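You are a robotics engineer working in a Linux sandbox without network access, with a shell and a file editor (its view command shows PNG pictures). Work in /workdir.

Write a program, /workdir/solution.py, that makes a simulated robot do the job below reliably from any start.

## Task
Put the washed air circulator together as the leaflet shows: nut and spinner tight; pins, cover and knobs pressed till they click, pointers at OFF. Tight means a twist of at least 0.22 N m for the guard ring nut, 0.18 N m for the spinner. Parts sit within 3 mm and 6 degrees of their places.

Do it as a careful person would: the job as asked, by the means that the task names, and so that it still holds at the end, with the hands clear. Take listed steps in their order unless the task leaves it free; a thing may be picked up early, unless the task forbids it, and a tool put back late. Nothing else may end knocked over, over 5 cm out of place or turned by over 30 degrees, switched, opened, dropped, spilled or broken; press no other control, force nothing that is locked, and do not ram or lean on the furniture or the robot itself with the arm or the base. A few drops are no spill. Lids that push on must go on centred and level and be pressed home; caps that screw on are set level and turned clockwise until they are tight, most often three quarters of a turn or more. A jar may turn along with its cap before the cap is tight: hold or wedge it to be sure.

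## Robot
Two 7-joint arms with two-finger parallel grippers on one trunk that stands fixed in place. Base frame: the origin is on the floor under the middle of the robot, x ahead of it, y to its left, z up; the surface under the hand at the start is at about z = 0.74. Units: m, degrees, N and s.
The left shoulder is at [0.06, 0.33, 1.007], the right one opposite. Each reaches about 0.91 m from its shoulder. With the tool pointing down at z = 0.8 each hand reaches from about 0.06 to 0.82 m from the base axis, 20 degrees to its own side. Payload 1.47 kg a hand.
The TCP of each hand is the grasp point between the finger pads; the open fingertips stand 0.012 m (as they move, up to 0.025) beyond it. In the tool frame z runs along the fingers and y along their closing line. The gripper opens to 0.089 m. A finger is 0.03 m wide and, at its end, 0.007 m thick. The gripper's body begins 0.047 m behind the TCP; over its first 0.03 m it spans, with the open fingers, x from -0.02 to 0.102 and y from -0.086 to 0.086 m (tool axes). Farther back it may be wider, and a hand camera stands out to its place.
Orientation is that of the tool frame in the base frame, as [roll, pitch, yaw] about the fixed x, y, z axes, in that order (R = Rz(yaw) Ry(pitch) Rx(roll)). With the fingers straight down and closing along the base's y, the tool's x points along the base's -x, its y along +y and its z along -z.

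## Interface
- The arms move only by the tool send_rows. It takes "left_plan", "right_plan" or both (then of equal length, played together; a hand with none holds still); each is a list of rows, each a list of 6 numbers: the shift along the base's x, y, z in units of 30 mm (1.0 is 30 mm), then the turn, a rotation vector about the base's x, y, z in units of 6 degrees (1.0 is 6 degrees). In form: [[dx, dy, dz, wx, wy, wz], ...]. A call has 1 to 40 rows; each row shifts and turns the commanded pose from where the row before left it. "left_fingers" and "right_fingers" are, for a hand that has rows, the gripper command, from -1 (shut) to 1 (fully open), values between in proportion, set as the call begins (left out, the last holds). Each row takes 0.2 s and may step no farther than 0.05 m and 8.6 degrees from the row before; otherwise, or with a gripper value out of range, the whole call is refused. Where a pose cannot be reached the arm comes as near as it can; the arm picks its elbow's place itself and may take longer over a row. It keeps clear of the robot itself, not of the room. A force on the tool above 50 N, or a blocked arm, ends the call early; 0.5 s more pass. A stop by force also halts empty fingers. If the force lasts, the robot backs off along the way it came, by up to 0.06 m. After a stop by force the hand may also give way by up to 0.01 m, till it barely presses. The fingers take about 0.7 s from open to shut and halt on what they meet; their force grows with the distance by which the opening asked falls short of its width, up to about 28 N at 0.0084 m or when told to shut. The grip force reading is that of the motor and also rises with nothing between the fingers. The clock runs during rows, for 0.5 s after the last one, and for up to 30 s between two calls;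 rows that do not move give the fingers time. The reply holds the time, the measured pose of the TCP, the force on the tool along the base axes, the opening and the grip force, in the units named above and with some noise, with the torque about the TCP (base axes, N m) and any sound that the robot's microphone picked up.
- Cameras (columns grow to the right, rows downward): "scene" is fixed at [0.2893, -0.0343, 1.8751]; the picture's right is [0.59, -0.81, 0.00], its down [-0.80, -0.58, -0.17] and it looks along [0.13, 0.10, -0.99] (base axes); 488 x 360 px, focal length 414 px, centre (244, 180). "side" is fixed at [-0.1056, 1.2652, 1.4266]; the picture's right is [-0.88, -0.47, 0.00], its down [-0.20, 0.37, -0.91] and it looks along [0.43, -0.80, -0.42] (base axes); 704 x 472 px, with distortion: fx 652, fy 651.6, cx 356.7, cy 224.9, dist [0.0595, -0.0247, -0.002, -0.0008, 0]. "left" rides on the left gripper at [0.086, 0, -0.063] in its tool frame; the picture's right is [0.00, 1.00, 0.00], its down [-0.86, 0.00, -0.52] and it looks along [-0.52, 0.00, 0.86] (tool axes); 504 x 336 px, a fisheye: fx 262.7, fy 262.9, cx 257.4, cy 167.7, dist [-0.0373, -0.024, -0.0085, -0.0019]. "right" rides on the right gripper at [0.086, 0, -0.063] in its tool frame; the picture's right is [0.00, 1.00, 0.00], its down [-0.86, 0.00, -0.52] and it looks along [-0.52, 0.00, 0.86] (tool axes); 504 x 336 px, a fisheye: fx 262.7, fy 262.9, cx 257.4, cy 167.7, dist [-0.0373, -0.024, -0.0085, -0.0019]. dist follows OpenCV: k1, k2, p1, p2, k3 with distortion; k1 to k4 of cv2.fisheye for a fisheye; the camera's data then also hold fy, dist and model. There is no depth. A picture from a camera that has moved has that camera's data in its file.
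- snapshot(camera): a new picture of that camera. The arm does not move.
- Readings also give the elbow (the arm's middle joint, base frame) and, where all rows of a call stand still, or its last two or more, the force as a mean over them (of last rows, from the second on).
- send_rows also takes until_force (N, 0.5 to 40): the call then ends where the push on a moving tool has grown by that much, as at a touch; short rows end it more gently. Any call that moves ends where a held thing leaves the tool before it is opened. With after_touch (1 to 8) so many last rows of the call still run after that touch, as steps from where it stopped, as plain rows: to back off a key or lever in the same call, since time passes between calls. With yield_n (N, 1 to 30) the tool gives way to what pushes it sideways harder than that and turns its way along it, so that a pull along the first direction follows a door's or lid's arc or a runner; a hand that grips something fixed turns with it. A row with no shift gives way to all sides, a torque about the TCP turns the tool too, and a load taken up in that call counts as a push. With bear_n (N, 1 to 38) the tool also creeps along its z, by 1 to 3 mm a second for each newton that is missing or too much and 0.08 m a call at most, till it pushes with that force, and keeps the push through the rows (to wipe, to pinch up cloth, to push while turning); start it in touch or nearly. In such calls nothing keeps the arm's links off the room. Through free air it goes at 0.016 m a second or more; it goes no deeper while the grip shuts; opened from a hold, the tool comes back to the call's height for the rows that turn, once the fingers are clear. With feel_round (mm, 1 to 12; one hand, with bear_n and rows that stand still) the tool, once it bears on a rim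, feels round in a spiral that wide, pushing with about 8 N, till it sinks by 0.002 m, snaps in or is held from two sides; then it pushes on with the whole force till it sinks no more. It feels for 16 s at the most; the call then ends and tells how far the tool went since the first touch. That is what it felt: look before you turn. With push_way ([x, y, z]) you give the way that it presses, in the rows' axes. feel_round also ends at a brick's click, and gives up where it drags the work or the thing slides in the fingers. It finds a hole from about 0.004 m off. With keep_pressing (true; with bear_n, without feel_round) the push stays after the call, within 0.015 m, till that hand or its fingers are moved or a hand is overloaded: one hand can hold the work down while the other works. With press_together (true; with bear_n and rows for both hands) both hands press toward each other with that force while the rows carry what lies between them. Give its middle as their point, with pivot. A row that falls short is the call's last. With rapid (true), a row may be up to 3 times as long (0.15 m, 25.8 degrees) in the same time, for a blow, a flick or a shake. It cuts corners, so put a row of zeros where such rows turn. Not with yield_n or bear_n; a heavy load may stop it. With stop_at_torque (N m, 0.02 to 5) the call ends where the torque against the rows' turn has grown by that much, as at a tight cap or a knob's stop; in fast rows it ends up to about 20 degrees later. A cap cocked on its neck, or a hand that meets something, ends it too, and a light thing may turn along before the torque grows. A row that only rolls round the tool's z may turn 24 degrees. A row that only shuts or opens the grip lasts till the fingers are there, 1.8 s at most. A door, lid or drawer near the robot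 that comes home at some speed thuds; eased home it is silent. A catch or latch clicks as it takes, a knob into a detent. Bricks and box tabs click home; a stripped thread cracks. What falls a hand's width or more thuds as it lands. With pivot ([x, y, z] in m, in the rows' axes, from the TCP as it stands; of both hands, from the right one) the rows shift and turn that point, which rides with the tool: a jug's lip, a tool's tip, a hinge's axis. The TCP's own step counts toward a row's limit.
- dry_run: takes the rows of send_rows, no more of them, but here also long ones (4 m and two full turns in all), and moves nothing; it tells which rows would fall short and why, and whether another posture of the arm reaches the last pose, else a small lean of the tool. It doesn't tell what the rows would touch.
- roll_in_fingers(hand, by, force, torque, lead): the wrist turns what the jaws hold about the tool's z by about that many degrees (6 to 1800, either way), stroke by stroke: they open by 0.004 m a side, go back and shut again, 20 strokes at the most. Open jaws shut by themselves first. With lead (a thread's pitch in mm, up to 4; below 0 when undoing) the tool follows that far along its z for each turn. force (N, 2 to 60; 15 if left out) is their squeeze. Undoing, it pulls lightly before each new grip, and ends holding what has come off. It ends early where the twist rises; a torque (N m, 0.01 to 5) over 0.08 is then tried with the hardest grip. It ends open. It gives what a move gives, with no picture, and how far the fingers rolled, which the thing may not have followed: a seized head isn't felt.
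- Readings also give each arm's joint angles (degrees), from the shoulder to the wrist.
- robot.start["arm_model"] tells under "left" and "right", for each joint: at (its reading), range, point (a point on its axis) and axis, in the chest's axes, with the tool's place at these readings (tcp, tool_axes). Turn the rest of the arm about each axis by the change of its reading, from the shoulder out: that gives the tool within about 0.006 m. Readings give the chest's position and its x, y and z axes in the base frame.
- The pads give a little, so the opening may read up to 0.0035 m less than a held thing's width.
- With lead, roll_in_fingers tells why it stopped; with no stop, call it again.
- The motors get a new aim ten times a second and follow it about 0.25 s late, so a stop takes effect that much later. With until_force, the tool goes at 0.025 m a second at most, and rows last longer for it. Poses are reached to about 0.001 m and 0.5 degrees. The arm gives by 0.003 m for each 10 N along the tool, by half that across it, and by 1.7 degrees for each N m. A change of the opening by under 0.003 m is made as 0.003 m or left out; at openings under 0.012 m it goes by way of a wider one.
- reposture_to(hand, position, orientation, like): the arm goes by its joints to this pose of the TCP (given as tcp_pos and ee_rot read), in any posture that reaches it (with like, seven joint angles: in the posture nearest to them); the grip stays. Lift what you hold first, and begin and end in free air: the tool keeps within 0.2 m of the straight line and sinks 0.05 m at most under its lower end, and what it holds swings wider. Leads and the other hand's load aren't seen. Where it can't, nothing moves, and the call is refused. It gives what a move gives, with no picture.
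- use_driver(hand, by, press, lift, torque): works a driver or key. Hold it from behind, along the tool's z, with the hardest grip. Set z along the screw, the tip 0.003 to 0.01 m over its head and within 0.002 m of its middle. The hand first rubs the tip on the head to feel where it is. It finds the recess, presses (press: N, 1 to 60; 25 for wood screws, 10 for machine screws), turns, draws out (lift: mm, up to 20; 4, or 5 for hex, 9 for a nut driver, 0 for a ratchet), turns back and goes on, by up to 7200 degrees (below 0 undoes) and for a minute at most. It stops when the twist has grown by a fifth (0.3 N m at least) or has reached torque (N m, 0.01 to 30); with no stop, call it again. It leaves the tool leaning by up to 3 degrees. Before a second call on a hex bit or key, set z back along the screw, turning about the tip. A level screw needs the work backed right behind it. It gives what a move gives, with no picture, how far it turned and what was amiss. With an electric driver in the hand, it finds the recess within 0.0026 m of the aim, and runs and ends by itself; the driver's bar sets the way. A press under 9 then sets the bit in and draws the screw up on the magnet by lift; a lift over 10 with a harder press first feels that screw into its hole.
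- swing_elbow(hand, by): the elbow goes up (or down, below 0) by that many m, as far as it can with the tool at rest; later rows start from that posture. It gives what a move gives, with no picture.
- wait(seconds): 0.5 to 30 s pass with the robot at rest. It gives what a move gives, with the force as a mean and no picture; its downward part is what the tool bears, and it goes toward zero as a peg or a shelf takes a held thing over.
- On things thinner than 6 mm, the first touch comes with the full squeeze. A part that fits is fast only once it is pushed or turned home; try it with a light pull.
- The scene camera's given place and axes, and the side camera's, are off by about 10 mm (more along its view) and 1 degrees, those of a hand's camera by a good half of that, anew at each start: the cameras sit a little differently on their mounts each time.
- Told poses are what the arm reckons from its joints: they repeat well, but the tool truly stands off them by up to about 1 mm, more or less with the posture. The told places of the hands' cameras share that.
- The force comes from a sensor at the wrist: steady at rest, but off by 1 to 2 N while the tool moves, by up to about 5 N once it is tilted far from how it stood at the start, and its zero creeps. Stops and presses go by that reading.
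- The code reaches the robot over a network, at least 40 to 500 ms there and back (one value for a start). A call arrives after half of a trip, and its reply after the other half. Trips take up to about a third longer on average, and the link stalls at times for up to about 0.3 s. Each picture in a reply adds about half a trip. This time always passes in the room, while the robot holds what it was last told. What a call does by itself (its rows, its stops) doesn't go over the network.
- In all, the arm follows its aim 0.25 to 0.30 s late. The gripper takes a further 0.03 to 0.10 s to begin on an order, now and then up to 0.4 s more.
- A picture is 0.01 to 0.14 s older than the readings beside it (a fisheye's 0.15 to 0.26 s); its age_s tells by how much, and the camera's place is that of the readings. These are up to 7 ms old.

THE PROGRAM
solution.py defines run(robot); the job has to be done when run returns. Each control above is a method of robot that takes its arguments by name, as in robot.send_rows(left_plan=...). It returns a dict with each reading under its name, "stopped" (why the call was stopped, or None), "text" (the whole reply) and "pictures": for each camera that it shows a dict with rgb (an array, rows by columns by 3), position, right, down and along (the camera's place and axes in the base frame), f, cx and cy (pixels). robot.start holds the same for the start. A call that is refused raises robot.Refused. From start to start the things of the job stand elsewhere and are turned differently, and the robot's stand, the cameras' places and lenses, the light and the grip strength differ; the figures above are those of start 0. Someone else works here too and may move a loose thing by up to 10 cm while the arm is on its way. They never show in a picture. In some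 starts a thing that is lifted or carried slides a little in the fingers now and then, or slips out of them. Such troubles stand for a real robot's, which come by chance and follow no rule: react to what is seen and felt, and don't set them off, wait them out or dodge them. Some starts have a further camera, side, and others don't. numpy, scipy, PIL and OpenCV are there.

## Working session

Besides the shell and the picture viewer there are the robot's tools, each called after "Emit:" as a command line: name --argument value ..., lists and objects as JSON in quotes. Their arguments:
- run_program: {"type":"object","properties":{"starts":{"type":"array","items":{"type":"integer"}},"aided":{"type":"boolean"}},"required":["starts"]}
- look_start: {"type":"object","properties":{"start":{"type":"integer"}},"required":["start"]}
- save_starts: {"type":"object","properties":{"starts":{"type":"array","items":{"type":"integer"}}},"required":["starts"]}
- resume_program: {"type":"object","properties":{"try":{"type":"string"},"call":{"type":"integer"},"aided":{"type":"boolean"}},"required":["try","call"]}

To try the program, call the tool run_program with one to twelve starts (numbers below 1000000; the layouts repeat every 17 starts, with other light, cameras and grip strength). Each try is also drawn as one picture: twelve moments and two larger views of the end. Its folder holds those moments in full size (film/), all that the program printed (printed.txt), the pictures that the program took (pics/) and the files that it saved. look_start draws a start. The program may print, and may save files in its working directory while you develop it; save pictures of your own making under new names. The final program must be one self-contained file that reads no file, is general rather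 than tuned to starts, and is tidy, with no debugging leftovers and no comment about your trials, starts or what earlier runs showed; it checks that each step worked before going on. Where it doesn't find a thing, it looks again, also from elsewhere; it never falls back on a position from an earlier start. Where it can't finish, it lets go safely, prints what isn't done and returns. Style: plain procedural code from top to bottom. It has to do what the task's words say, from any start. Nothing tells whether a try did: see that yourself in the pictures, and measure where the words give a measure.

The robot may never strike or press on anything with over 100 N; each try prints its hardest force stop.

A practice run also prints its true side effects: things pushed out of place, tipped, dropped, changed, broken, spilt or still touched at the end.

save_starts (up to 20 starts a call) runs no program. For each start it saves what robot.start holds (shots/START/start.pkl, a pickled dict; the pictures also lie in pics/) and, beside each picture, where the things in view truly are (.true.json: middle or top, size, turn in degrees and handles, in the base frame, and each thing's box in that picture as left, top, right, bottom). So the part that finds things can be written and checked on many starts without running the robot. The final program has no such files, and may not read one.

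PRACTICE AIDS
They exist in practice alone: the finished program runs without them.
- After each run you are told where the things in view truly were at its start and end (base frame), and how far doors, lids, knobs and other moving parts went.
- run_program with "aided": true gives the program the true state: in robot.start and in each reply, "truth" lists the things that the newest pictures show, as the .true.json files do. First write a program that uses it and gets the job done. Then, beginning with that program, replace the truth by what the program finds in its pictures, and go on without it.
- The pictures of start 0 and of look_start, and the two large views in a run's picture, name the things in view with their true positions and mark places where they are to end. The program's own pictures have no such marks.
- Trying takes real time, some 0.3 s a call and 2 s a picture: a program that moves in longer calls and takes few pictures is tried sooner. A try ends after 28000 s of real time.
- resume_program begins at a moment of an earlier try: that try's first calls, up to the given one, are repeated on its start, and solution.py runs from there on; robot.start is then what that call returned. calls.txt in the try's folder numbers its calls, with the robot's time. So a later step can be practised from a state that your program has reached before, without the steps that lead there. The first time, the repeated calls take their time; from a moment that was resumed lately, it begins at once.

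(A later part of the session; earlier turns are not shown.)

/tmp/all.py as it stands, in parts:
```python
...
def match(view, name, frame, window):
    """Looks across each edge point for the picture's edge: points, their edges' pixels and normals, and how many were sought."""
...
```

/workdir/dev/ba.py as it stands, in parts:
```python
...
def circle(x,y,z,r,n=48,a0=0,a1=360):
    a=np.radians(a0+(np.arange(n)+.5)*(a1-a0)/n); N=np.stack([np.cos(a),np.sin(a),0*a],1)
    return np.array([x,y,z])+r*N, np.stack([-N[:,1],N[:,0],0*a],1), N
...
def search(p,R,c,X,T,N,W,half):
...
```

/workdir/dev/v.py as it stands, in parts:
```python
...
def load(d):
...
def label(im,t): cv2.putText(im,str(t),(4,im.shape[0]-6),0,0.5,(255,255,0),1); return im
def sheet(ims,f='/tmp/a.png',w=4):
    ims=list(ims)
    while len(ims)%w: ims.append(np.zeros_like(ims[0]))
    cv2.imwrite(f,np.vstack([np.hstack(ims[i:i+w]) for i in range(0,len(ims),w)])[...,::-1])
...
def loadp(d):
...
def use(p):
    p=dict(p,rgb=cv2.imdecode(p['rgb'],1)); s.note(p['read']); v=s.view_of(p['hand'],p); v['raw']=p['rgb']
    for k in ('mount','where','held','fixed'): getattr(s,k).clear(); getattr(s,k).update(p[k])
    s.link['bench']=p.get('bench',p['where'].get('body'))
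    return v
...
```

```bash
cd /workdir; awk '{n=substr($2,2)+0; if(n>=78 && n<=104) print}' runs/039_start168/log.txt | cut -c1-210 | head -60; echo ......; grep -v " \. " runs/039_start168/log.txt | awk '{n=substr($2,2)+0; if(n>104 && n<=574) print}' | grep -v "fit body\|fit tray" | cut -c1-170 | head -90
```

```text
 133.2 #78      . send l 8  (0.5508 -0.1451 0.8217 s-77 l8) F [0.4, -0.3, 0.3] Tz -0.02 o 0.0403 q3 2 q7 -36 q5 4 q6 52 ey 0.165  
 133.2 #79      fit knob 1 moved [-1.1 -0.6  0. ] share 0.83 err [ 0.2 -0.3  0.2] true [0.55, -0.144, 0.752] yaw 149.0/-212 tilt 0/0
 133.2 #79      fit pointer moved [-0.4 -0.   0. ] share 1.00 err [-0.2 -0.4  0.2] true [0.55, -0.144, 0.752] yaw 149.0/-212 tilt 0/0
 133.2 #79      > grasp left knob 1 0.0268
 135.6 #80       . send l 5 {'until_force': 6} (0.5504 -0.1446 0.7979 s-77 l8) F [0.02, -0.25, 0.11] Tz 0.0 o 0.0403 q3 2 q7 -36 q5 4 q6 49 ey 0.162  
 136.6 #81       . send l 2  (0.5503 -0.1445 0.7938 s-77 l8) F [0.2, -0.2, 0.3] Tz -0.01 o 0.0403 q3 2 q7 -36 q5 4 q6 48 ey 0.161  
 137.6 #82       . send l 2  (0.5490 -0.1448 0.7892 s-77 l8) F [0.2, -0.5, 0.2] Tz 0.0 o 0.0403 q3 2 q7 -36 q5 4 q6 48 ey 0.160  
 138.7 #83       . send l 2  (0.5505 -0.1444 0.7857 s-77 l8) F [0.0, -0.4, 0.1] Tz 0.0 o 0.0403 q3 2 q7 -36 q5 4 q6 48 ey 0.160  
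 139.7 #84       . send l 2  (0.5498 -0.1453 0.7823 s-77 l8) F [0.3, -0.2, 0.1] Tz -0.01 o 0.0403 q3 2 q7 -36 q5 4 q6 47 ey 0.159  
 140.7 #85       . send l 2  (0.5501 -0.1453 0.7779 s-77 l8) F [0.3, -0.4, 0.1] Tz -0.01 o 0.0403 q3 2 q7 -36 q5 4 q6 47 ey 0.158  
 141.8 #86       . send l 2  (0.5497 -0.1439 0.7758 s-77 l8) F [0.1, -0.4, 0.2] Tz -0.01 o 0.0403 q3 2 q7 -36 q5 4 q6 46 ey 0.159  
 142.8 #87       . send l 1 {'left_fingers': -1.0} (0.5496 -0.1439 0.7757 s-77 l8) F [0.21, -0.46, 0.23] Tz -0.02 o 0.0259 q3 2 q7 -36 q5 4 q6 46 ey 0.159  
 142.8 #87      > regard left
 142.8 #88       fit pointer moved [-0.4  0.1  0. ] share 0.84 err [ 0.4 -0.3 -0.8] true [0.549, -0.144, 0.753] yaw 149.0/-212 tilt 0/0
 142.8 #88        in hand [-4.1  0.2 31.4] err [ 0.4 -0.3 -0.8] true [0.549, -0.144, 0.753] yaw 149.0/-212 tilt 0/0
 144.8 #89      . send l 6  (0.5495 -0.1446 0.8058 s-77 l8) F [0.2, -0.3, 0.1] Tz -0.02 o 0.0259 q3 2 q7 -36 q5 4 q6 50 ey 0.164  
 144.8 #89     > insert left 0.01 0.002
 146.5 #90      . send l 4  (0.5495 -0.1449 0.8768 s-77 l8) F [0.2, -0.5, 0.2] Tz -0.01 o 0.0259 q3 3 q7 -35 q5 3 q6 58 ey 0.174  
 149.4 #91      . repo l 0  (0.5699 0.1202 0.8773 s37 l8) F [1.0, 0.2, 0.3] Tz 0.0 o 0.0 q3 1 q7 68 q5 -10 q6 48 ey 0.272 stopped (left hand): the held thing left the tool; the commanded pose is now the measure
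 149.4 #91      ! insert Setback('the left arm was stopped on its way: stopped (left hand): the held thing left the tool; the commanded pose is now the measured one')
 149.4 #91     ! bring Setback('the left arm was stopped on its way: stopped (left hand): the held thing left the tool; the commanded pose is now the measured one')
 149.4 #91    ! install Setback('the left arm was stopped on its way: stopped (left hand): the held thing left the tool; the commanded pose is now the measured one')
 149.4 #91   ! fit_knob Setback('the left arm was stopped on its way: stopped (left hand): the held thing left the tool; the commanded pose is now the measured one')
 149.4 #91  > recover
 149.4 #91  > fit_knob knob 1
 149.4 #91   > find knob 1
 149.4 #91    > survey right 0
 151.8 #92     . repo l 0  (0.3794 0.4998 1.0000 s25 l5) F [0.0, -0.4, 0.0] Tz 0.0 o 0.0 q3 -0 q7 -3 q5 0 q6 63 ey 0.292  
 152.8 #93     . send l 2  (0.3804 0.5007 0.9998 s25 l5) F [-0.1, -0.3, 0.3] Tz -0.01 o 0.0 q3 -0 q7 -3 q5 -0 q6 63 ey 0.293  
 155.5 #94     . repo r 0  (0.5867 -0.0943 0.9551 s45 l25) F [0.2, 0.3, -0.1] Tz 0.02 o 0.0887 q3 3 q7 -36 q5 17 q6 32 ey -0.298  
 156.5 #95     . send r 2  (0.5857 -0.0936 0.9546 s44 l25) F [0.0, 0.1, -0.3] Tz 0.01 o 0.0887 q3 3 q7 -35 q5 17 q6 32 ey -0.298  
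 158.8 #97     . repo r 0  (0.5813 -0.2773 0.9547 s26 l25) F [0.1, 0.2, 0.1] Tz 0.01 o 0.0887 q3 -6 q7 -37 q5 19 q6 30 ey -0.329  
 160.6 #98     . send r 2  (0.5809 -0.2797 0.9544 s26 l25) F [0.2, -0.1, -0.1] Tz 0.03 o 0.0887 q3 -6 q7 -38 q5 19 q6 30 ey -0.329  
 160.6 #99     fit tray moved [0.1 0.8 0. ] share 0.84 err [ 0.7 -0.7  0. ] true [0.64, -0.195, 0.75] yaw -90.0/-90 tilt 0/0
 160.6 #99      seen rear guard(2,346) front guard(24,-345) impeller(-105,200) cover(-70,-171) spinner(14,-194) knob 1(-121,-178) nut(77,-172) pin 1(-148,-306) pin 2(-193,-358) pin 3(-174,-413)
 160.6 #99   > install knob 1 0.01
 160.6 #99    > bring knob 1 0.01 0.002
 160.6 #99     choose knob 1 cost -0.12 left (0.5478 -0.0873 0.7741 s21 l0) (0.5648 0.1356 0.7981 s-75 l0)
 160.6 #99     > locate left
 169.1 #100      . repo r 0  (0.2300 -0.3307 0.9993 s-0 l5) F [0.3, 0.1, 0.7] Tz 0.0 o 0.0887 q3 -0 q7 -0 q5 0 q6 88 ey -0.330  
 170.2 #101      . send r 2  (0.2297 -0.3290 1.0004 s-0 l5) F [-0.1, -0.2, 0.0] Tz 0.02 o 0.0887 q3 0 q7 0 q5 0 q6 88 ey -0.330  
 173.2 #102      . repo l 0  (0.6212 0.0533 0.9569 s43 l37) F [-0.4, -0.5, 0.4] Tz 0.0 o 0.0 q3 -0 q7 100 q5 -42 q6 64 ey 0.221  
 174.4 #103      . send l 3  (0.6205 0.0542 0.9167 s43 l37) F [0.2, -0.8, 0.5] Tz 0.05 o 0.0 q3 -1 q7 103 q5 -43 q6 59 ey 0.217  
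 175.9 #104      . send l 1 {'left_fingers': 1.0} (0.6205 0.0543 0.9167 s43 l37) F [0.09, -0.54, 0.36] Tz 0.03 o 0.0887 q3 -1 q7 103 q5 -43 q6 59 ey 0.217  
......
 181.0 #108     > pick left knob 1
 189.3 #113      fit knob 1 moved [-1.5  1.2  0. ] share 0.83 err [ 0.3 -0.1  0.2] true [0.546, -0.086, 0.752] yaw 6.0/6 tilt 0/0
 189.3 #113      fit pointer moved [-0.5  0.4  0. ] share 1.00 err [-0.3  0.4  0.2] true [0.546, -0.086, 0.752] yaw 6.0/7 tilt 0/0
 189.3 #113      > grasp left knob 1 0.0268
 198.9 #121      > regard left
 198.9 #122       fit pointer moved [-0.6  0.1  0. ] share 1.00 err [-0.9  0.5 -0.8] true [0.546, -0.086, 0.753] yaw 7.0/7 tilt 0/0
 198.9 #122        in hand [-1.  -0.4 29.2] err [-0.9  0.5 -0.7] true [0.546, -0.086, 0.753] yaw 7.0/7 tilt 0/0
 200.9 #123     > insert left 0.01 0.002
 206.9 #126      > regard left
 206.9 #127       fit pointer moved [-0.2 -0.1  0.2] share 1.00 err [ 0.   0.8 -0.2] true [0.565, 0.134, 0.798] yaw -90.0/-90 tilt 0/0
 206.9 #127       fit pointer moved [-0.2 -0.1  4.2] share 1.00 err [ 0.   0.8 -0.2] true [0.565, 0.134, 0.798] yaw -90.0/-90 tilt 0/0
 206.9 #127       fit pointer moved [ 2.2  0.6 -2. ] share 0.16 err [  2.4   1.5 -10.5] true [0.565, 0.134, 0.798] yaw -90.0/-90 tilt 0/0
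 206.9 #127        in hand [-1.  -0.4 29.2] err [ 0.3  0.9 -0.5] true [0.565, 0.134, 0.798] yaw -90.0/-90 tilt 0/0
 213.7 #133      > regard left
 213.7 #134       fit pointer moved [-0.  -0.   0.1] share 1.00 err [ 0.7  1.1 -0.2] true [0.565, 0.134, 0.787] yaw -91.0/-91 tilt 0/0
 213.7 #134       fit pointer moved [-0.  -0.   4.1] share 1.00 err [ 0.7  1.1 -0.2] true [0.565, 0.134, 0.787] yaw -91.0/-91 tilt 0/0
 213.7 #134       fit pointer moved [ 1.4  0.4 -0.5] share 0.16 err [ 2.2  1.5 -8.8] true [0.565, 0.134, 0.787] yaw -91.0/-91 tilt 0/0
 213.7 #134        in hand [-1.  -0.4 29.2] err [ 0.8  1.1 -0.3] true [0.565, 0.134, 0.787] yaw -91.0/-91 tilt 0/0
 289.2 #206      ! insert Setback('the knob did not go into its place')
 289.2 #206     ! bring Setback('the knob did not go into its place')
 289.2 #206    ! install Setback('the knob did not go into its place')
 289.2 #206   ! fit_knob Setback('the knob did not go into its place')
 289.2 #206  > recover
 289.2 #206   > put_back left
 308.8 #221    > let_go left
 313.3 #224  > fit_knob knob 1
 313.3 #224   > find knob 1
 313.3 #224    > survey right 0
 325.8 #233      seen rear guard(2,347) front guard(24,-344) impeller(-105,201) cover(-70,-170) spinner(14,-194) knob 1(-122,-176) nut(77,-171) pin 1(-175,-413) pin 2(-14
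 325.8 #233   > install knob 1 0.01
 325.8 #233    > bring knob 1 0.01 0.002
 325.8 #233     choose knob 1 cost -0.20 left (0.5472 -0.0859 0.7741 s19 l0) (0.5650 0.1352 0.7981 s-75 l0)
 325.8 #233     > locate left
 345.4 #242     > pick left knob 1
 355.1 #247      fit knob 1 moved [0.6 0.2 0. ] share 0.91 err [0.9 0.2 0.2] true [0.547, -0.086, 0.752] yaw 7.0/4 tilt 0/0
 355.1 #247      fit pointer moved [-0.4  0.7  0. ] share 1.00 err [0.4 0.9 0.2] true [0.547, -0.086, 0.752] yaw 7.0/6 tilt 0/0
 355.1 #247      > grasp left knob 1 0.0268
 364.4 #255      > regard left
 364.4 #256       fit pointer moved [-1.2 -0.3  0. ] share 1.00 err [-0.7  0.6 -0.8] true [0.547, -0.086, 0.753] yaw 7.0/6 tilt 0/0
 364.4 #256        in hand [-1.  -0.3 30.4] err [-0.7  0.6 -0.8] true [0.547, -0.086, 0.753] yaw 7.0/6 tilt 0/0
 366.5 #257     > insert left 0.01 0.002
 372.4 #260      > regard left
 372.4 #261       fit pointer moved [-0.1 -0.  -0.2] share 1.00 err [ 0.2  0.4 -0.4] true [0.564, 0.135, 0.798] yaw -90.0/-90 tilt 0/0
 372.4 #261       fit pointer moved [-0.1 -0.   3.8] share 1.00 err [ 0.2  0.4 -0.4] true [0.564, 0.135, 0.798] yaw -90.0/-90 tilt 0/0
 372.4 #261       fit pointer moved [ 1.9  0.5 -2.2] share 0.14 err [  2.2   0.9 -10.4] true [0.564, 0.135, 0.798] yaw -90.0/-90 tilt 0/0
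 372.4 #261        in hand [-1.  -0.3 30.4] err [ 0.3  0.4 -0.2] true [0.564, 0.135, 0.798] yaw -90.0/-90 tilt 0/0
 380.4 #268      > regard left
 380.4 #269       fit pointer moved [-0.4 -0.1  0.1] share 1.00 err [ 0.6  0.7 -0.4] true [0.565, 0.134, 0.786] yaw -90.0/-90 tilt 1/1
 380.4 #269       fit pointer moved [-0.4 -0.1  4.1] share 1.00 err [ 0.5  0.7 -0.4] true [0.565, 0.134, 0.786] yaw -90.0/-90 tilt 1/1
 380.4 #269       fit pointer moved [ 2.7  0.7 -2.9] share 0.16 err [  3.6   1.5 -11.5] true [0.565, 0.134, 0.786] yaw -90.0/-90 tilt 1/1
 380.4 #269        in hand [-1.  -0.3 30.4] err [ 1.   0.8 -0.5] true [0.565, 0.134, 0.786] yaw -90.0/-90 tilt 1/1
 456.3 #342      ! insert Setback('the knob did not go into its place')
 456.3 #342     ! bring Setback('the knob did not go into its place')
 456.3 #342    ! install Setback('the knob did not go into its place')
 456.3 #342   ! fit_knob Setback('the knob did not go into its place')
 456.3 #342  > recover
 456.3 #342   > put_back left
 474.6 #356    > let_go left
 478.5 #359  > fit_knob knob 1
 478.5 #359   > find knob 1
 478.5 #359    > survey right 0
 492.7 #368      seen rear guard(3,347) front guard(23,-344) impeller(-105,201) cover(-71,-171) spinner(14,-194) knob 1(-120,-176) nut(76,-171) pin 1(-149,-305) pin 2(-19
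 492.7 #368   > install knob 1 0.01
 492.7 #368    > bring knob 1 0.01 0.002
 492.7 #368     choose knob 1 cost 0.09 left (0.5501 -0.0853 0.7760 s33 l8) (0.5650 0.1347 0.8000 s-75 l8)
 492.7 #368     > locate left
 516.3 #377     > pick left knob 1
 525.9 #382      fit knob 1 moved [-1.9  0.4  0. ] share 0.91 err [-0.2 -0.1  0.2] true [0.548, -0.085, 0.752] yaw 7.0/18 tilt 0/0
 525.9 #382      fit pointer moved [-0.3  0.3  0. ] share 1.00 err [-0.6  0.2  0.2] true [0.548, -0.085, 0.752] yaw 7.0/6 tilt 0/0
 525.9 #382      > grasp left knob 1 0.0268
 535.3 #390      > regard left
 535.3 #391       fit pointer moved [-0.5  0.1  0. ] share 1.00 err [-1.1  0.3 -0.7] true [0.548, -0.085, 0.753] yaw 7.0/6 tilt 0/0
 535.3 #391        in hand [-4.9 -0.5 30.5] err [-1.1  0.3 -0.7] true [0.548, -0.085, 0.753] yaw 7.0/6 tilt 0/0
 537.3 #392     > insert left 0.01 0.002
 543.7 #395      > regard left
 543.7 #396       fit pointer moved [-0.4 -0.1 -0.7] share 1.00 err [ 0.4  1.1 -1.1] true [0.565, 0.135, 0.799] yaw -90.0/-90 tilt 0/0
 543.7 #396       fit pointer moved [-0.4 -0.1  3.4] share 1.00 err [ 0.4  1.1 -1.1] true [0.565, 0.135, 0.799] yaw -90.0/-90 tilt 0/0
 543.7 #396       fit pointer moved [ 0.6  0.2 -4. ] share 0.14 err [  1.4   1.4 -12.4] true [0.565, 0.135, 0.799] yaw -90.0/-90 tilt 0/0
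 543.7 #396        in hand [-4.9 -0.5 30.5] err [ 0.8  1.2 -0.4] true [0.565, 0.135, 0.799] yaw -90.0/-90 tilt 0/0
 551.5 #403      > regard left
 551.5 #404       fit pointer moved [-0.1 -0.   0.5] share 0.90 err [0.6 0.3 0.6] true [0.565, 0.135, 0.784] yaw -90.0/-90 tilt 0/0
 551.5 #404       fit pointer moved [-0.1  0.   4.5] share 0.90 err [0.6 0.4 0.6] true [0.565, 0.135, 0.784] yaw -90.0/-90 tilt 0/0
 551.5 #404       fit pointer moved [ 0.  -0.  -3.2] share 0.11 err [  0.6   0.3 -11.1] true [0.565, 0.135, 0.784] yaw -90.0/-90 tilt 0/0
 551.5 #404        in hand [-4.9 -0.5 30.5] err [0.6 0.3 0.1] true [0.565, 0.135, 0.784] yaw -90.0/-90 tilt 0/0
 551.5 #404      > caught left
 580.7 #430      > caught left
 633.2 #480      ! insert Setback('the knob did not go into its place')
 633.2 #480     ! bring Setback('the knob did not go into its place')
 633.2 #480    ! install Setback('the knob did not go into its place')
 633.2 #480   ! fit_knob Setback('the knob did not go into its place')
```

```bash
cd /workdir/dev; cat > t45.py <<'E'
from v import *
P=loadp('39:168')
ims=[]
for c in sorted(P):
    if c>600: break
    ks=[(t['centre'],t['tilt']) for t in (P[c]['truth'] or []) if t['name']=='control knob' and t['centre'][1]>0]
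    if ks and c>88: print(c,ks)
for c in (105,127,134,404):
    c=min(P,key=lambda k:abs(k-c)); v=use(P[c]); ims.append(label(np.ascontiguousarray(v['raw'][::-1,::-1]),c))
sheet(ims,w=2)
E
python t45.py; cat ../runs/039_start168/printed.txt | head -12
```

```text
96 [([0.598, 0.125, 0.774], 0)]
99 [([0.598, 0.125, 0.774], 0)]
105 [([0.598, 0.125, 0.774], 0)]
108 [([0.598, 0.125, 0.774], 0)]
113 [([0.598, 0.125, 0.774], 0)]
122 [([0.598, 0.125, 0.774], 0)]
127 [([0.565, 0.134, 0.798], 0), ([0.598, 0.125, 0.774], 0)]
134 [([0.565, 0.134, 0.787], 0), ([0.599, 0.125, 0.774], 0)]
230 [([0.597, 0.125, 0.774], 0)]
233 [([0.597, 0.125, 0.774], 0)]
239 [([0.597, 0.125, 0.774], 0)]
242 [([0.597, 0.125, 0.774], 0)]
247 [([0.597, 0.125, 0.774], 0)]
256 [([0.597, 0.125, 0.774], 0)]
261 [([0.564, 0.135, 0.798], 0), ([0.597, 0.125, 0.774], 0)]
269 [([0.565, 0.134, 0.786], 1), ([0.597, 0.125, 0.775], 0)]
365 [([0.596, 0.125, 0.774], 0)]
368 [([0.596, 0.125, 0.774], 0)]
374 [([0.596, 0.125, 0.774], 0)]
377 [([0.596, 0.125, 0.774], 0)]
382 [([0.596, 0.125, 0.774], 0)]
391 [([0.596, 0.125, 0.774], 0)]
396 [([0.565, 0.135, 0.799], 0), ([0.596, 0.125, 0.774], 0)]
404 [([0.565, 0.135, 0.784], 0), ([0.596, 0.125, 0.775], 0)]
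503 [([0.596, 0.125, 0.774], 0)]
506 [([0.596, 0.125, 0.774], 0)]
512 [([0.596, 0.125, 0.774], 0)]
515 [([0.596, 0.125, 0.774], 0)]
520 [([0.596, 0.125, 0.774], 0)]
529 [([0.596, 0.125, 0.774], 0)]
534 [([0.564, 0.134, 0.799], 0), ([0.596, 0.125, 0.774], 0)]
553 [([0.565, 0.135, 0.776], 0), ([0.604, 0.122, 0.774], 0)]
555 [([0.565, 0.135, 0.776], 0), ([0.604, 0.122, 0.774], 0)]
579 [([0.565, 0.135, 0.775], 0), ([0.604, 0.122, 0.774], 0)]
582 [([0.565, 0.135, 0.775], 0), ([0.604, 0.122, 0.774], 0)]
588 [([0.565, 0.135, 0.775], 0), ([0.604, 0.122, 0.774], 0)]
593 [([0.565, 0.135, 0.775], 0), ([0.604, 0.122, 0.774], 0)]
596 [([0.565, 0.135, 0.775], 0), ([0.604, 0.122, 0.774], 0)]
Setback: the left arm was stopped on its way: stopped (left hand): the held thing left the tool; the commanded pose is now the measured one
Setback: the knob did not go into its place
Setback: the knob did not go into its place
Setback: the knob did not go into its place
Setback: the knob is not to be seen
Setback: the knob is not to be seen
Setback: the knob is not to be seen
Setback: the knob is not to be seen
Setback: the knob is not to be seen
Setback: the knob is not to be seen
Setback: the knob is not to be seen
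Setback: the knob is not to be seen
```

View /tmp/a.png

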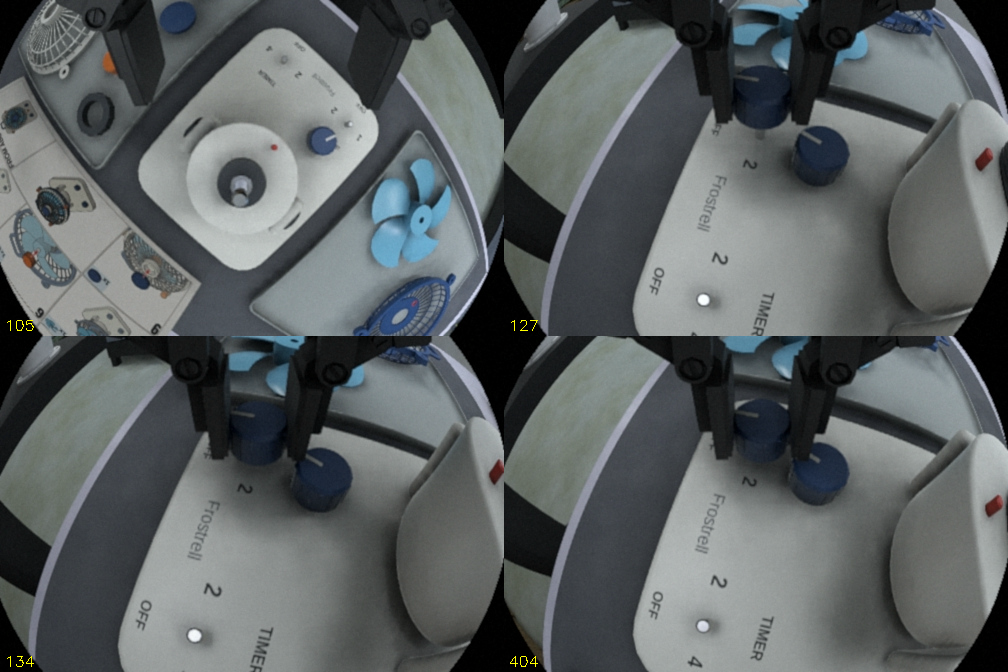

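```bash
cd /workdir/dev; cat > t46.py <<'E'
import glob,re
import numpy as np
pat=re.compile(r'^\s*([\d.]+) #(\d+)\s+\. (\w+) (\w) (\d+) .*?\(([-.\d]+) ([-.\d]+) ([-.\d]+) s([-\d]+) l([-\d]+)\)')
n=0
for d in sorted(glob.glob('/workdir/runs/0[23][0-9]_start*')):
    try: L=open(d+'/log.txt').read().split('\n')
    except: continue
    if len(L)<1500: continue
    n+=1; last=None; k=0
    for i,l in enumerate(L):
        m=re.search(r'> grasp (\w+) ([a-z ]+\d?) 0',l)
        if m: name=m.group(2); k+=1
        m=pat.match(l)
        if m and "_fingers': -1.0" in l: t0=float(m.group(1)); p0=np.array([float(x) for x in m.groups()[5:8]])
        if m and 'left the tool' in l:
            p=np.array([float(x) for x in m.groups()[5:8]])
            print(d[-12:],k,name,m.group(3),'dt %.1f'%(float(m.group(1))-t0),(1000*(p-p0)).round())
print(n)
E
python t46.py
```

```text
s/023_start9 13 pin 3 repo dt 4.2 [ 5.  1. 76.]
s/025_start2 14 pin 3 send dt 0.0 [0. 0. 0.]
s/025_start8 4 rear guard send dt 4.5 [  1.  -0. 174.]
s/025_start8 5 rear guard send dt 4.0 [ -0.  -0. 169.]
/029_start24 15 pin 3 repo dt 7.1 [202.  62.  45.]
/030_start48 16 pin 3 send dt 0.0 [0. 0. 0.]
/034_start51 5 impeller send dt 3.9 [ -0.   0. 149.]
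/034_start57 7 front guard send dt 4.4 [ -0.   0. 124.]
039_start157 7 front guard send dt 6.1 [  1.   0. 200.]
39
```

```bash
cd /workdir/dev; sed -i 's/len(L)<1500/len(L)<600/' t46.py; sed -i "s#0\[23\]\[0-9\]_start#0[0-3][0-9]_start#" t46.py; python t46.py; cat ../runs/03[04589]_start*/printed.txt | grep Setback | sed 's/[0-9]\+/N/g' | cut -c1-110 | sort | uniq -c | sort -rn
```

```text
s/023_start7 13 pin 2 send dt 25.4 [ 1. -1.  0.]
s/023_start9 13 pin 3 repo dt 4.2 [ 5.  1. 76.]
/025_start12 8 front guard send dt 1.9 [-0.  0. 30.]
/025_start12 9 front guard send dt 3.6 [ -1.   0. 127.]
s/025_start2 14 pin 3 send dt 0.0 [0. 0. 0.]
s/025_start8 4 rear guard send dt 4.5 [  1.  -0. 174.]
s/025_start8 5 rear guard send dt 4.0 [ -0.  -0. 169.]
/029_start24 15 pin 3 repo dt 7.1 [202.  62.  45.]
/030_start48 16 pin 3 send dt 0.0 [0. 0. 0.]
/034_start51 5 impeller send dt 3.9 [ -0.   0. 149.]
/034_start57 7 front guard send dt 4.4 [ -0.   0. 124.]
/034_start59 5 impeller send dt 4.5 [  0.   0. 186.]
038_start151 7 front guard send dt 4.1 [ -1.   0. 153.]
038_start151 8 front guard send dt 2.3 [ 0. -1. 31.]
039_start157 7 front guard send dt 6.1 [  1.   0. 200.]
039_start168 1 knob 1 repo dt 6.6 [ 20. 264. 102.]
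102
     15 Setback: the fingers met something beside the pin
     12 Setback: the pin did not click
     12 Setback: the knob is not to be seen
     11 Setback: the fingers met something beside the impeller
      8 Setback: the right hand was stopped: stopped in row N (right hand): the arm was blocked (forearm on something 
      8 Setback: the fingers did not close on the pin
      5 Setback: the impeller is not where it was
      3 Setback: the right hand was stopped: stopped in row N (right hand): the arm was blocked; the commanded pose is
      3 Setback: the right arm was stopped on its way: stopped in row N (right hand): the held thing left the tool; th
      3 Setback: the right arm was stopped on its way: stopped (right hand): the arm was blocked (forearm on something
      3 Setback: the knob did not go into its place
      2 Setback: the right arm was stopped on its way: stopped (right hand): the arm was blocked; the commanded pose i
      2 Setback: the left arm was stopped on its way: stopped in row N (left hand): the held thing left the tool; the 
      2 Setback: the knob is not where it was
      2 Setback: the front guard is not where it was
      1 Setback: the right hand was stopped: stopped in row N (right hand): the held thing left the tool; the commande
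      1 Setback: the nut is not where it was
      1 Setback: the left arm was stopped on its way: stopped (left hand): the held thing left the tool; the commanded
      1 Setback: the fingers met something beside the front guard
      1 Setback: the fingers did not close on the rear guard
      1 Setback: the fingers did not close on the nut
      1 Setback: the fingers did not close on the knob
      1 Setback: the fingers did not close on the front guard
      1 Setback: the fingers did not close on the cover
      1 Setback: the cover is not where it was
      1 Setback: row N steps farther than a row can; nothing moved
      1 Setback: it found no way there; nothing moved
```

```bash
cd /workdir; n=$(grep -n "blocked" runs/039_start157/log.txt | head -1 | cut -d: -f1); sed -n "$((n-52)),$((n+16))p" runs/039_start157/log.txt | grep -v "fit pin\|send r 2  " | cut -c1-215
```

```text
2057.4 #1027      . send r 1 {'right_fingers': -1.0} (0.5194 -0.3829 0.7675 s77 l4) F [-0.8, 0.67, 1.22] Tz 0.03 o 0.0137 q3 2 q7 -90 q5 6 q6 31 ey -0.352  
2059.5 #1028     . send r 5  (0.5194 -0.3832 0.7716 s77 l4) F [-0.73, 0.82, 1.01] Tz 0.04 o 0.0137 q3 2 q7 -90 q5 6 q6 32 ey -0.352  
2061.6 #1029     . send r 5  (0.5190 -0.3831 0.7970 s77 l4) F [-0.7, 0.9, 1.0] Tz 0.03 o 0.0137 q3 2 q7 -89 q5 6 q6 36 ey -0.349  
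2065.7 #1031     . repo r 0  (0.6468 -0.2710 0.8163 s31 l4) F [-0.7, 0.8, 1.0] Tz 0.03 o 0.0137 q3 1 q7 -27 q5 2 q6 44 ey -0.313  
2069.2 #1033     . send r 4 {'until_force': 6} (0.6465 -0.2720 0.7838 s32 l4) F [-0.76, 0.94, 1.08] Tz 0.03 o 0.0137 q3 1 q7 -28 q5 2 q6 40 ey -0.313  
2078.1 #1039     > let_go right
2081.0 #1041      . send r 1 {'right_fingers': -0.5112612612612613} (0.6476 -0.2710 0.7733 s32 l4) F [-0.63, 0.99, 1.06] Tz 0.03 o 0.0221 q3 1 q7 -28 q5 2 q6 39 ey -0.313  
2083.3 #1042      . send r 6  (0.6472 -0.2710 0.8034 s32 l4) F [-0.7, 1.3, 0.8] Tz 0.03 o 0.0221 q3 1 q7 -28 q5 2 q6 43 ey -0.314  
2083.3 #1042    > study_pins pin 3
2086.7 #1044     . repo r 0  (0.6590 -0.2633 0.8332 s61 l-0) F [-0.6, 0.8, 1.0] Tz 0.03 o 0.0221 q3 1 q7 -54 q5 -1 q6 53 ey -0.309  
2089.9 #1046     . send r 1 {'right_fingers': 1.0} (0.6601 -0.2633 0.8333 s61 l-0) F [-0.58, 1.04, 0.98] Tz 0.03 o 0.0888 q3 1 q7 -54 q5 -1 q6 53 ey -0.310  
2094.4 #1048     . repo r 0  (0.6597 -0.2659 0.8333 s-49 l0) F [-0.5, 0.9, 1.0] Tz 0.04 o 0.0888 q3 -1 q7 55 q5 1 q6 53 ey -0.306  
2099.3 #1051     . repo r 0  (0.6190 -0.2684 0.8239 s6 l30) F [-0.5, 0.7, 0.9] Tz -0.03 o 0.0888 q3 0 q7 1 q5 -1 q6 -3 ey -0.315  
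2100.7 #1053       pin 3 err [-0.7  0.1  0. ] true [0.669, -0.26, 0.751] yaw -66.0/-146 tilt 91/90
2100.7 #1053    choose pin 3 cost 1.78 right (0.6505 -0.2719 0.7718 s34 l57) (0.4889 -0.2090 0.7890 s15 l-33)
2100.7 #1053    choose pin 3 cost 1.78 right (0.6505 -0.2719 0.7718 s34 l57) (0.4888 -0.2540 0.7890 s15 l-33)
2100.7 #1053    choose pin 3 cost 1.78 right (0.6505 -0.2719 0.7718 s34 l57) (0.4894 -0.3047 0.7890 s-0 l-33)
2100.7 #1053    > pick right pin 3
2104.1 #1054     . send r 1 {'right_fingers': -0.5045045045045046} (0.6192 -0.2694 0.8226 s6 l30) F [-0.93, 0.66, 1.2] Tz -0.01 o 0.0221 q3 -1 q7 1 q5 -1 q6 -2 ey -0.313  
2106.5 #1055     . repo r 0  (0.6510 -0.2718 0.8173 s34 l57) F [-0.9, 0.6, 1.4] Tz -0.08 o 0.0221 q3 1 q7 18 q5 -59 q6 -46 ey -0.389  
2107.8 #1056     . repo r 0  (0.6510 -0.2720 0.8171 s34 l57) F [-1.0, 0.5, 1.4] Tz -0.07 o 0.0221 q3 1 q7 18 q5 -60 q6 -46 ey -0.389  
2109.3 #1058     > grasp right pin 3 0.014
2112.6 #1059      . send r 5 {'until_force': 6} (0.6501 -0.2719 0.7935 s34 l57) F [-1.03, 0.64, 1.46] Tz -0.09 o 0.0221 q3 1 q7 14 q5 -57 q6 -47 ey -0.389  
2123.0 #1066      . send r 1 {'right_fingers': -1.0} (0.6494 -0.2725 0.7718 s34 l57) F [-0.95, 0.65, 1.34] Tz -0.06 o 0.0137 q3 1 q7 12 q5 -56 q6 -49 ey -0.392  
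2123.0 #1066     > regard right
2123.0 #1067       in hand [ 1.5  0.7 40.4] err [-1.8 -0.9  0. ] true [0.669, -0.26, 0.751] yaw -63.0/-146 tilt 91/90
2126.1 #1068     . send r 6  (0.6490 -0.2725 0.8013 s34 l57) F [-0.9, 0.7, 1.3] Tz -0.08 o 0.0137 q3 1 q7 16 q5 -59 q6 -47 ey -0.392  
2126.1 #1068    > insert right 0.006 0.0025
2127.5 #1069     . repo r 0  (0.6492 -0.2729 0.8324 s34 l57) F [-1.2, 0.5, 1.5] Tz -0.08 o 0.0137 q3 2 q7 21 q5 -63 q6 -44 ey -0.391  
2131.9 #1071     . repo r 0  (0.6770 -0.2743 0.8241 s29 l49) F [-0.8, 0.5, 1.2] Tz -0.08 o 0.0137 q3 7 q7 31 q5 -67 q6 -28 ey -0.391 stopped (right hand): the arm was blocked (forearm on something outside); the comm
2131.9 #1071     ! insert Setback('the right arm was stopped on its way: stopped (right hand): the arm was blocked (forearm on something outside); the commanded pose is now the measured one')
2131.9 #1071    ! stand_up Setback('the right arm was stopped on its way: stopped (right hand): the arm was blocked (forearm on something outside); the commanded pose is now the measured one')
2131.9 #1071   ! fit_pin Setback('the right arm was stopped on its way: stopped (right hand): the arm was blocked (forearm on something outside); the commanded pose is now the measured one')
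2131.9 #1071  > recover
2131.9 #1071   > put_back right
2133.8 #1072    . send r 4  (0.6766 -0.2738 0.8443 s29 l49) F [-1.0, 0.6, 1.2] Tz -0.08 o 0.0137 q3 10 q7 37 q5 -74 q6 -26 ey -0.396  {'hardest press of base, trunk or arm so far': '63 N'}
2135.5 #1073    . repo r 0  (0.6496 -0.2719 0.8125 s35 l57) F [-1.0, 0.7, 1.4] Tz -0.11 o 0.0137 q3 1 q7 18 q5 -61 q6 -46 ey -0.392  {'hardest press of base, trunk or arm so far': '63 N'}
2136.7 #1074    . repo r 0  (0.6502 -0.2721 0.8023 s35 l57) F [-1.0, 0.2, 1.3] Tz -0.05 o 0.0137 q3 -0 q7 18 q5 -60 q6 -47 ey -0.388  {'hardest press of base, trunk or arm so far': '63 N'}
2140.2 #1076    . send r 4 {'until_force': 6} (0.6502 -0.2724 0.7871 s35 l57) F [-0.91, 0.52, 1.5] Tz -0.06 o 0.0137 q3 -1 q7 16 q5 -58 q6 -48 ey -0.389  {'hardest press of base, trunk or arm so far': '63 N'}
```

```bash
cd /workdir; ls runs/039_start157 runs/039_start157/film | head -40; grep "blocked" runs/039_start157/log.txt | grep " \. " | cut -c1-190; sed -n '1069,1072p' runs/039_start157/calls.txt | cut -c1-400
```

```text
runs/039_start157:
calls.txt
film
film.png
log.txt
pics
printed.txt
snaps.pks
solution.py

runs/039_start157/film:
00_0s.png
01_53s.png
02_126s.png
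03_213s.png
04_332s.png
05_512s.png
06_791s.png
07_973s.png
08_1205s.png
09_1484s.png
10_1924s.png
11_2349s.png
2131.9 #1071     . repo r 0  (0.6770 -0.2743 0.8241 s29 l49) F [-0.8, 0.5, 1.2] Tz -0.08 o 0.0137 q3 7 q7 31 q5 -67 q6 -28 ey -0.391 stopped (right hand): the arm was blocked (forearm on som
2220.8 #1123     . repo r 0  (0.6758 -0.2842 0.8163 s28 l51) F [-1.0, 0.5, 1.6] Tz -0.06 o 0.0132 q3 9 q7 22 q5 -59 q6 -31 ey -0.401 stopped (right hand): the arm was blocked (forearm on som
2222.7 #1124    . send r 4  (0.6753 -0.2815 0.8280 s28 l51) F [-1.3, 0.8, 1.3] Tz -0.1 o 0.0132 q3 10 q7 24 q5 -61 q6 -30 ey -0.401 stopped in row 4 (right hand): the arm was blocked (forear
2225.4 #1125    . send r 4  (0.6755 -0.2805 0.8446 s28 l51) F [-1.2, 0.6, 1.4] Tz -0.08 o 0.0132 q3 7 q7 31 q5 -66 q6 -31 ey -0.391 stopped in row 4 (right hand): the arm was blocked (forear
2313.8 #1176     . repo r 0  (0.6774 -0.2853 0.8168 s26 l49) F [-0.7, 0.7, 1.5] Tz -0.06 o 0.0132 q3 11 q7 20 q5 -56 q6 -28 ey -0.401 stopped (right hand): the arm was blocked (forearm on so
2315.7 #1177    . send r 4  (0.6776 -0.2827 0.8331 s26 l49) F [-0.8, 0.7, 1.4] Tz -0.05 o 0.0132 q3 13 q7 23 q5 -59 q6 -26 ey -0.403 stopped in row 4 (right hand): the arm was blocked (forea
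2317.5 #1178    . send r 4  (0.6782 -0.2811 0.8433 s26 l49) F [-0.7, 0.6, 1.2] Tz -0.04 o 0.0132 q3 15 q7 25 q5 -61 q6 -25 ey -0.405 stopped in row 4 (right hand): the arm was blocked; the c
2319.1 #1179    . send r 4  (0.6775 -0.2811 0.8480 s26 l49) F [-0.8, 0.6, 1.1] Tz -0.05 o 0.0132 q3 16 q7 26 q5 -62 q6 -24 ey -0.406 stopped in row 3 (right hand): the arm was blocked; the c
2320.7 #1180    . send r 4  (0.6778 -0.2791 0.8539 s26 l49) F [-0.8, 0.6, 1.5] Tz -0.05 o 0.0132 q3 17 q7 27 q5 -63 q6 -24 ey -0.407 stopped in row 3 (right hand): the arm was blocked (forea
2322.2 #1181    . send r 4  (0.6774 -0.2769 0.8573 s26 l49) F [-0.9, 0.3, 1.5] Tz -0.02 o 0.0132 q3 18 q7 28 q5 -64 q6 -23 ey -0.406 stopped in row 3 (right hand): the arm was blocked (forea
2324.0 #1182    . send r 4  (0.6765 -0.2742 0.8634 s26 l49) F [-0.5, 0.4, 1.5] Tz -0.03 o 0.0132 q3 19 q7 29 q5 -65 q6 -22 ey -0.406 stopped in row 3 (right hand): the arm was blocked (forea
2325.5 #1183    . send r 4  (0.6766 -0.2709 0.8716 s26 l49) F [-0.8, 0.5, 1.3] Tz -0.03 o 0.0132 q3 21 q7 31 q5 -67 q6 -21 ey -0.408 stopped in row 3 (right hand): the arm was blocked (forea
2327.2 #1184    . send r 4  (0.6753 -0.2618 0.8775 s27 l50) F [-0.8, 0.7, 1.3] Tz -0.06 o 0.0132 q3 23 q7 33 q5 -69 q6 -20 ey -0.410 stopped in row 3 (right hand): the arm was blocked; the c
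2329.0 #1185    . send r 4  (0.6709 -0.2459 0.8842 s29 l50) F [-0.9, 1.0, 1.5] Tz -0.06 o 0.0132 q3 27 q7 36 q5 -73 q6 -18 ey -0.413 stopped in row 4 (right hand): the arm was blocked (forea
1069 2127.5 s reposture_to
1070 2129.1 s send_rows
1071 2131.9 s reposture_to
1072 2133.8 s send_rows
```

View /workdir/runs/039_start157/film/11_2349s.png

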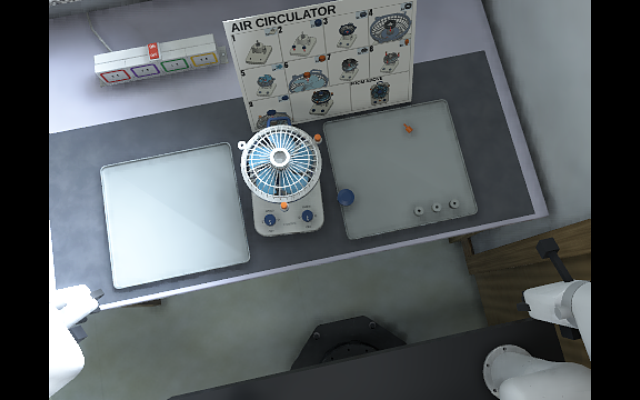

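```bash
cd /workdir/dev; cat > t47.py <<'E'
from v import *
ims=[]
for S in range(17):
    st=pickle.load(open(f'/workdir/shots/{S}/start.pkl','rb'))
    print(S,list(st['pictures']),end='; ')
st=pickle.load(open(f'/workdir/shots/4/start.pkl','rb'))
p=st['pictures']['scene']; 
def proj(p,X):
    R=np.stack([p['right'],p['down'],p['along']]); c=(np.array(X)-p['position'])@R.T
    return c[...,:2]/c[...,2:]*p['f']+[p['cx'],p['cy']]
ims=[]
for S in (4,0,1,2):
    st=pickle.load(open(f'/workdir/shots/{S}/start.pkl','rb'))
    T=json.load(open(glob.glob(f'/workdir/shots/{S}/pics/*scene.true.json')[0]))
    T=T if isinstance(T,list) else T.get('things',T)
    b=[t for t in T if t['name']=='fan body'][0]['centre']
    for cam in ('scene','side'):
        if cam not in st['pictures']: continue
        p=st['pictures'][cam]; im=cv2.resize(p['rgb'],None,fx=1.4,fy=1.4); 
        for dy,col in ((-0.62,(255,0,0)),(-0.56,(0,255,0))):
            for z in (0,1.0):
                u=proj(p,[[x,b[1]+dy,z] for x in np.arange(-0.3,0.95,0.05)])*1.4
                for a in u: cv2.circle(im,tuple(int(x) for x in a),2,col,-1)
        o=np.zeros((660,990,3),np.uint8); o[:min(660,im.shape[0]),:min(990,im.shape[1])]=im[:660,:990]; ims.append(label(o,f'{S} {cam}'))
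sheet(ims[:4],w=2)
E
python t47.py
```

```text
0 ['scene', 'right', 'left', 'side']; 1 ['scene', 'right', 'left', 'side']; 2 ['scene', 'right', 'left', 'side']; 3 ['scene', 'right', 'left', 'side']; 4 ['scene', 'right', 'left', 'side']; 5 ['scene', 'right', 'left', 'side']; 6 ['scene', 'right', 'left', 'side']; 7 ['scene', 'right', 'left', 'side']; 8 ['scene', 'right', 'left', 'side']; 9 ['scene', 'right', 'left', 'side']; 10 ['scene', 'right', 'left', 'side']; 11 ['scene', 'right', 'left', 'side']; 12 ['scene', 'right', 'left', 'side']; 13 ['scene', 'right', 'left', 'side']; 14 ['scene', 'right', 'left', 'side']; 15 ['scene', 'right', 'left', 'side']; 16 ['scene', 'right', 'left', 'side']; 
```

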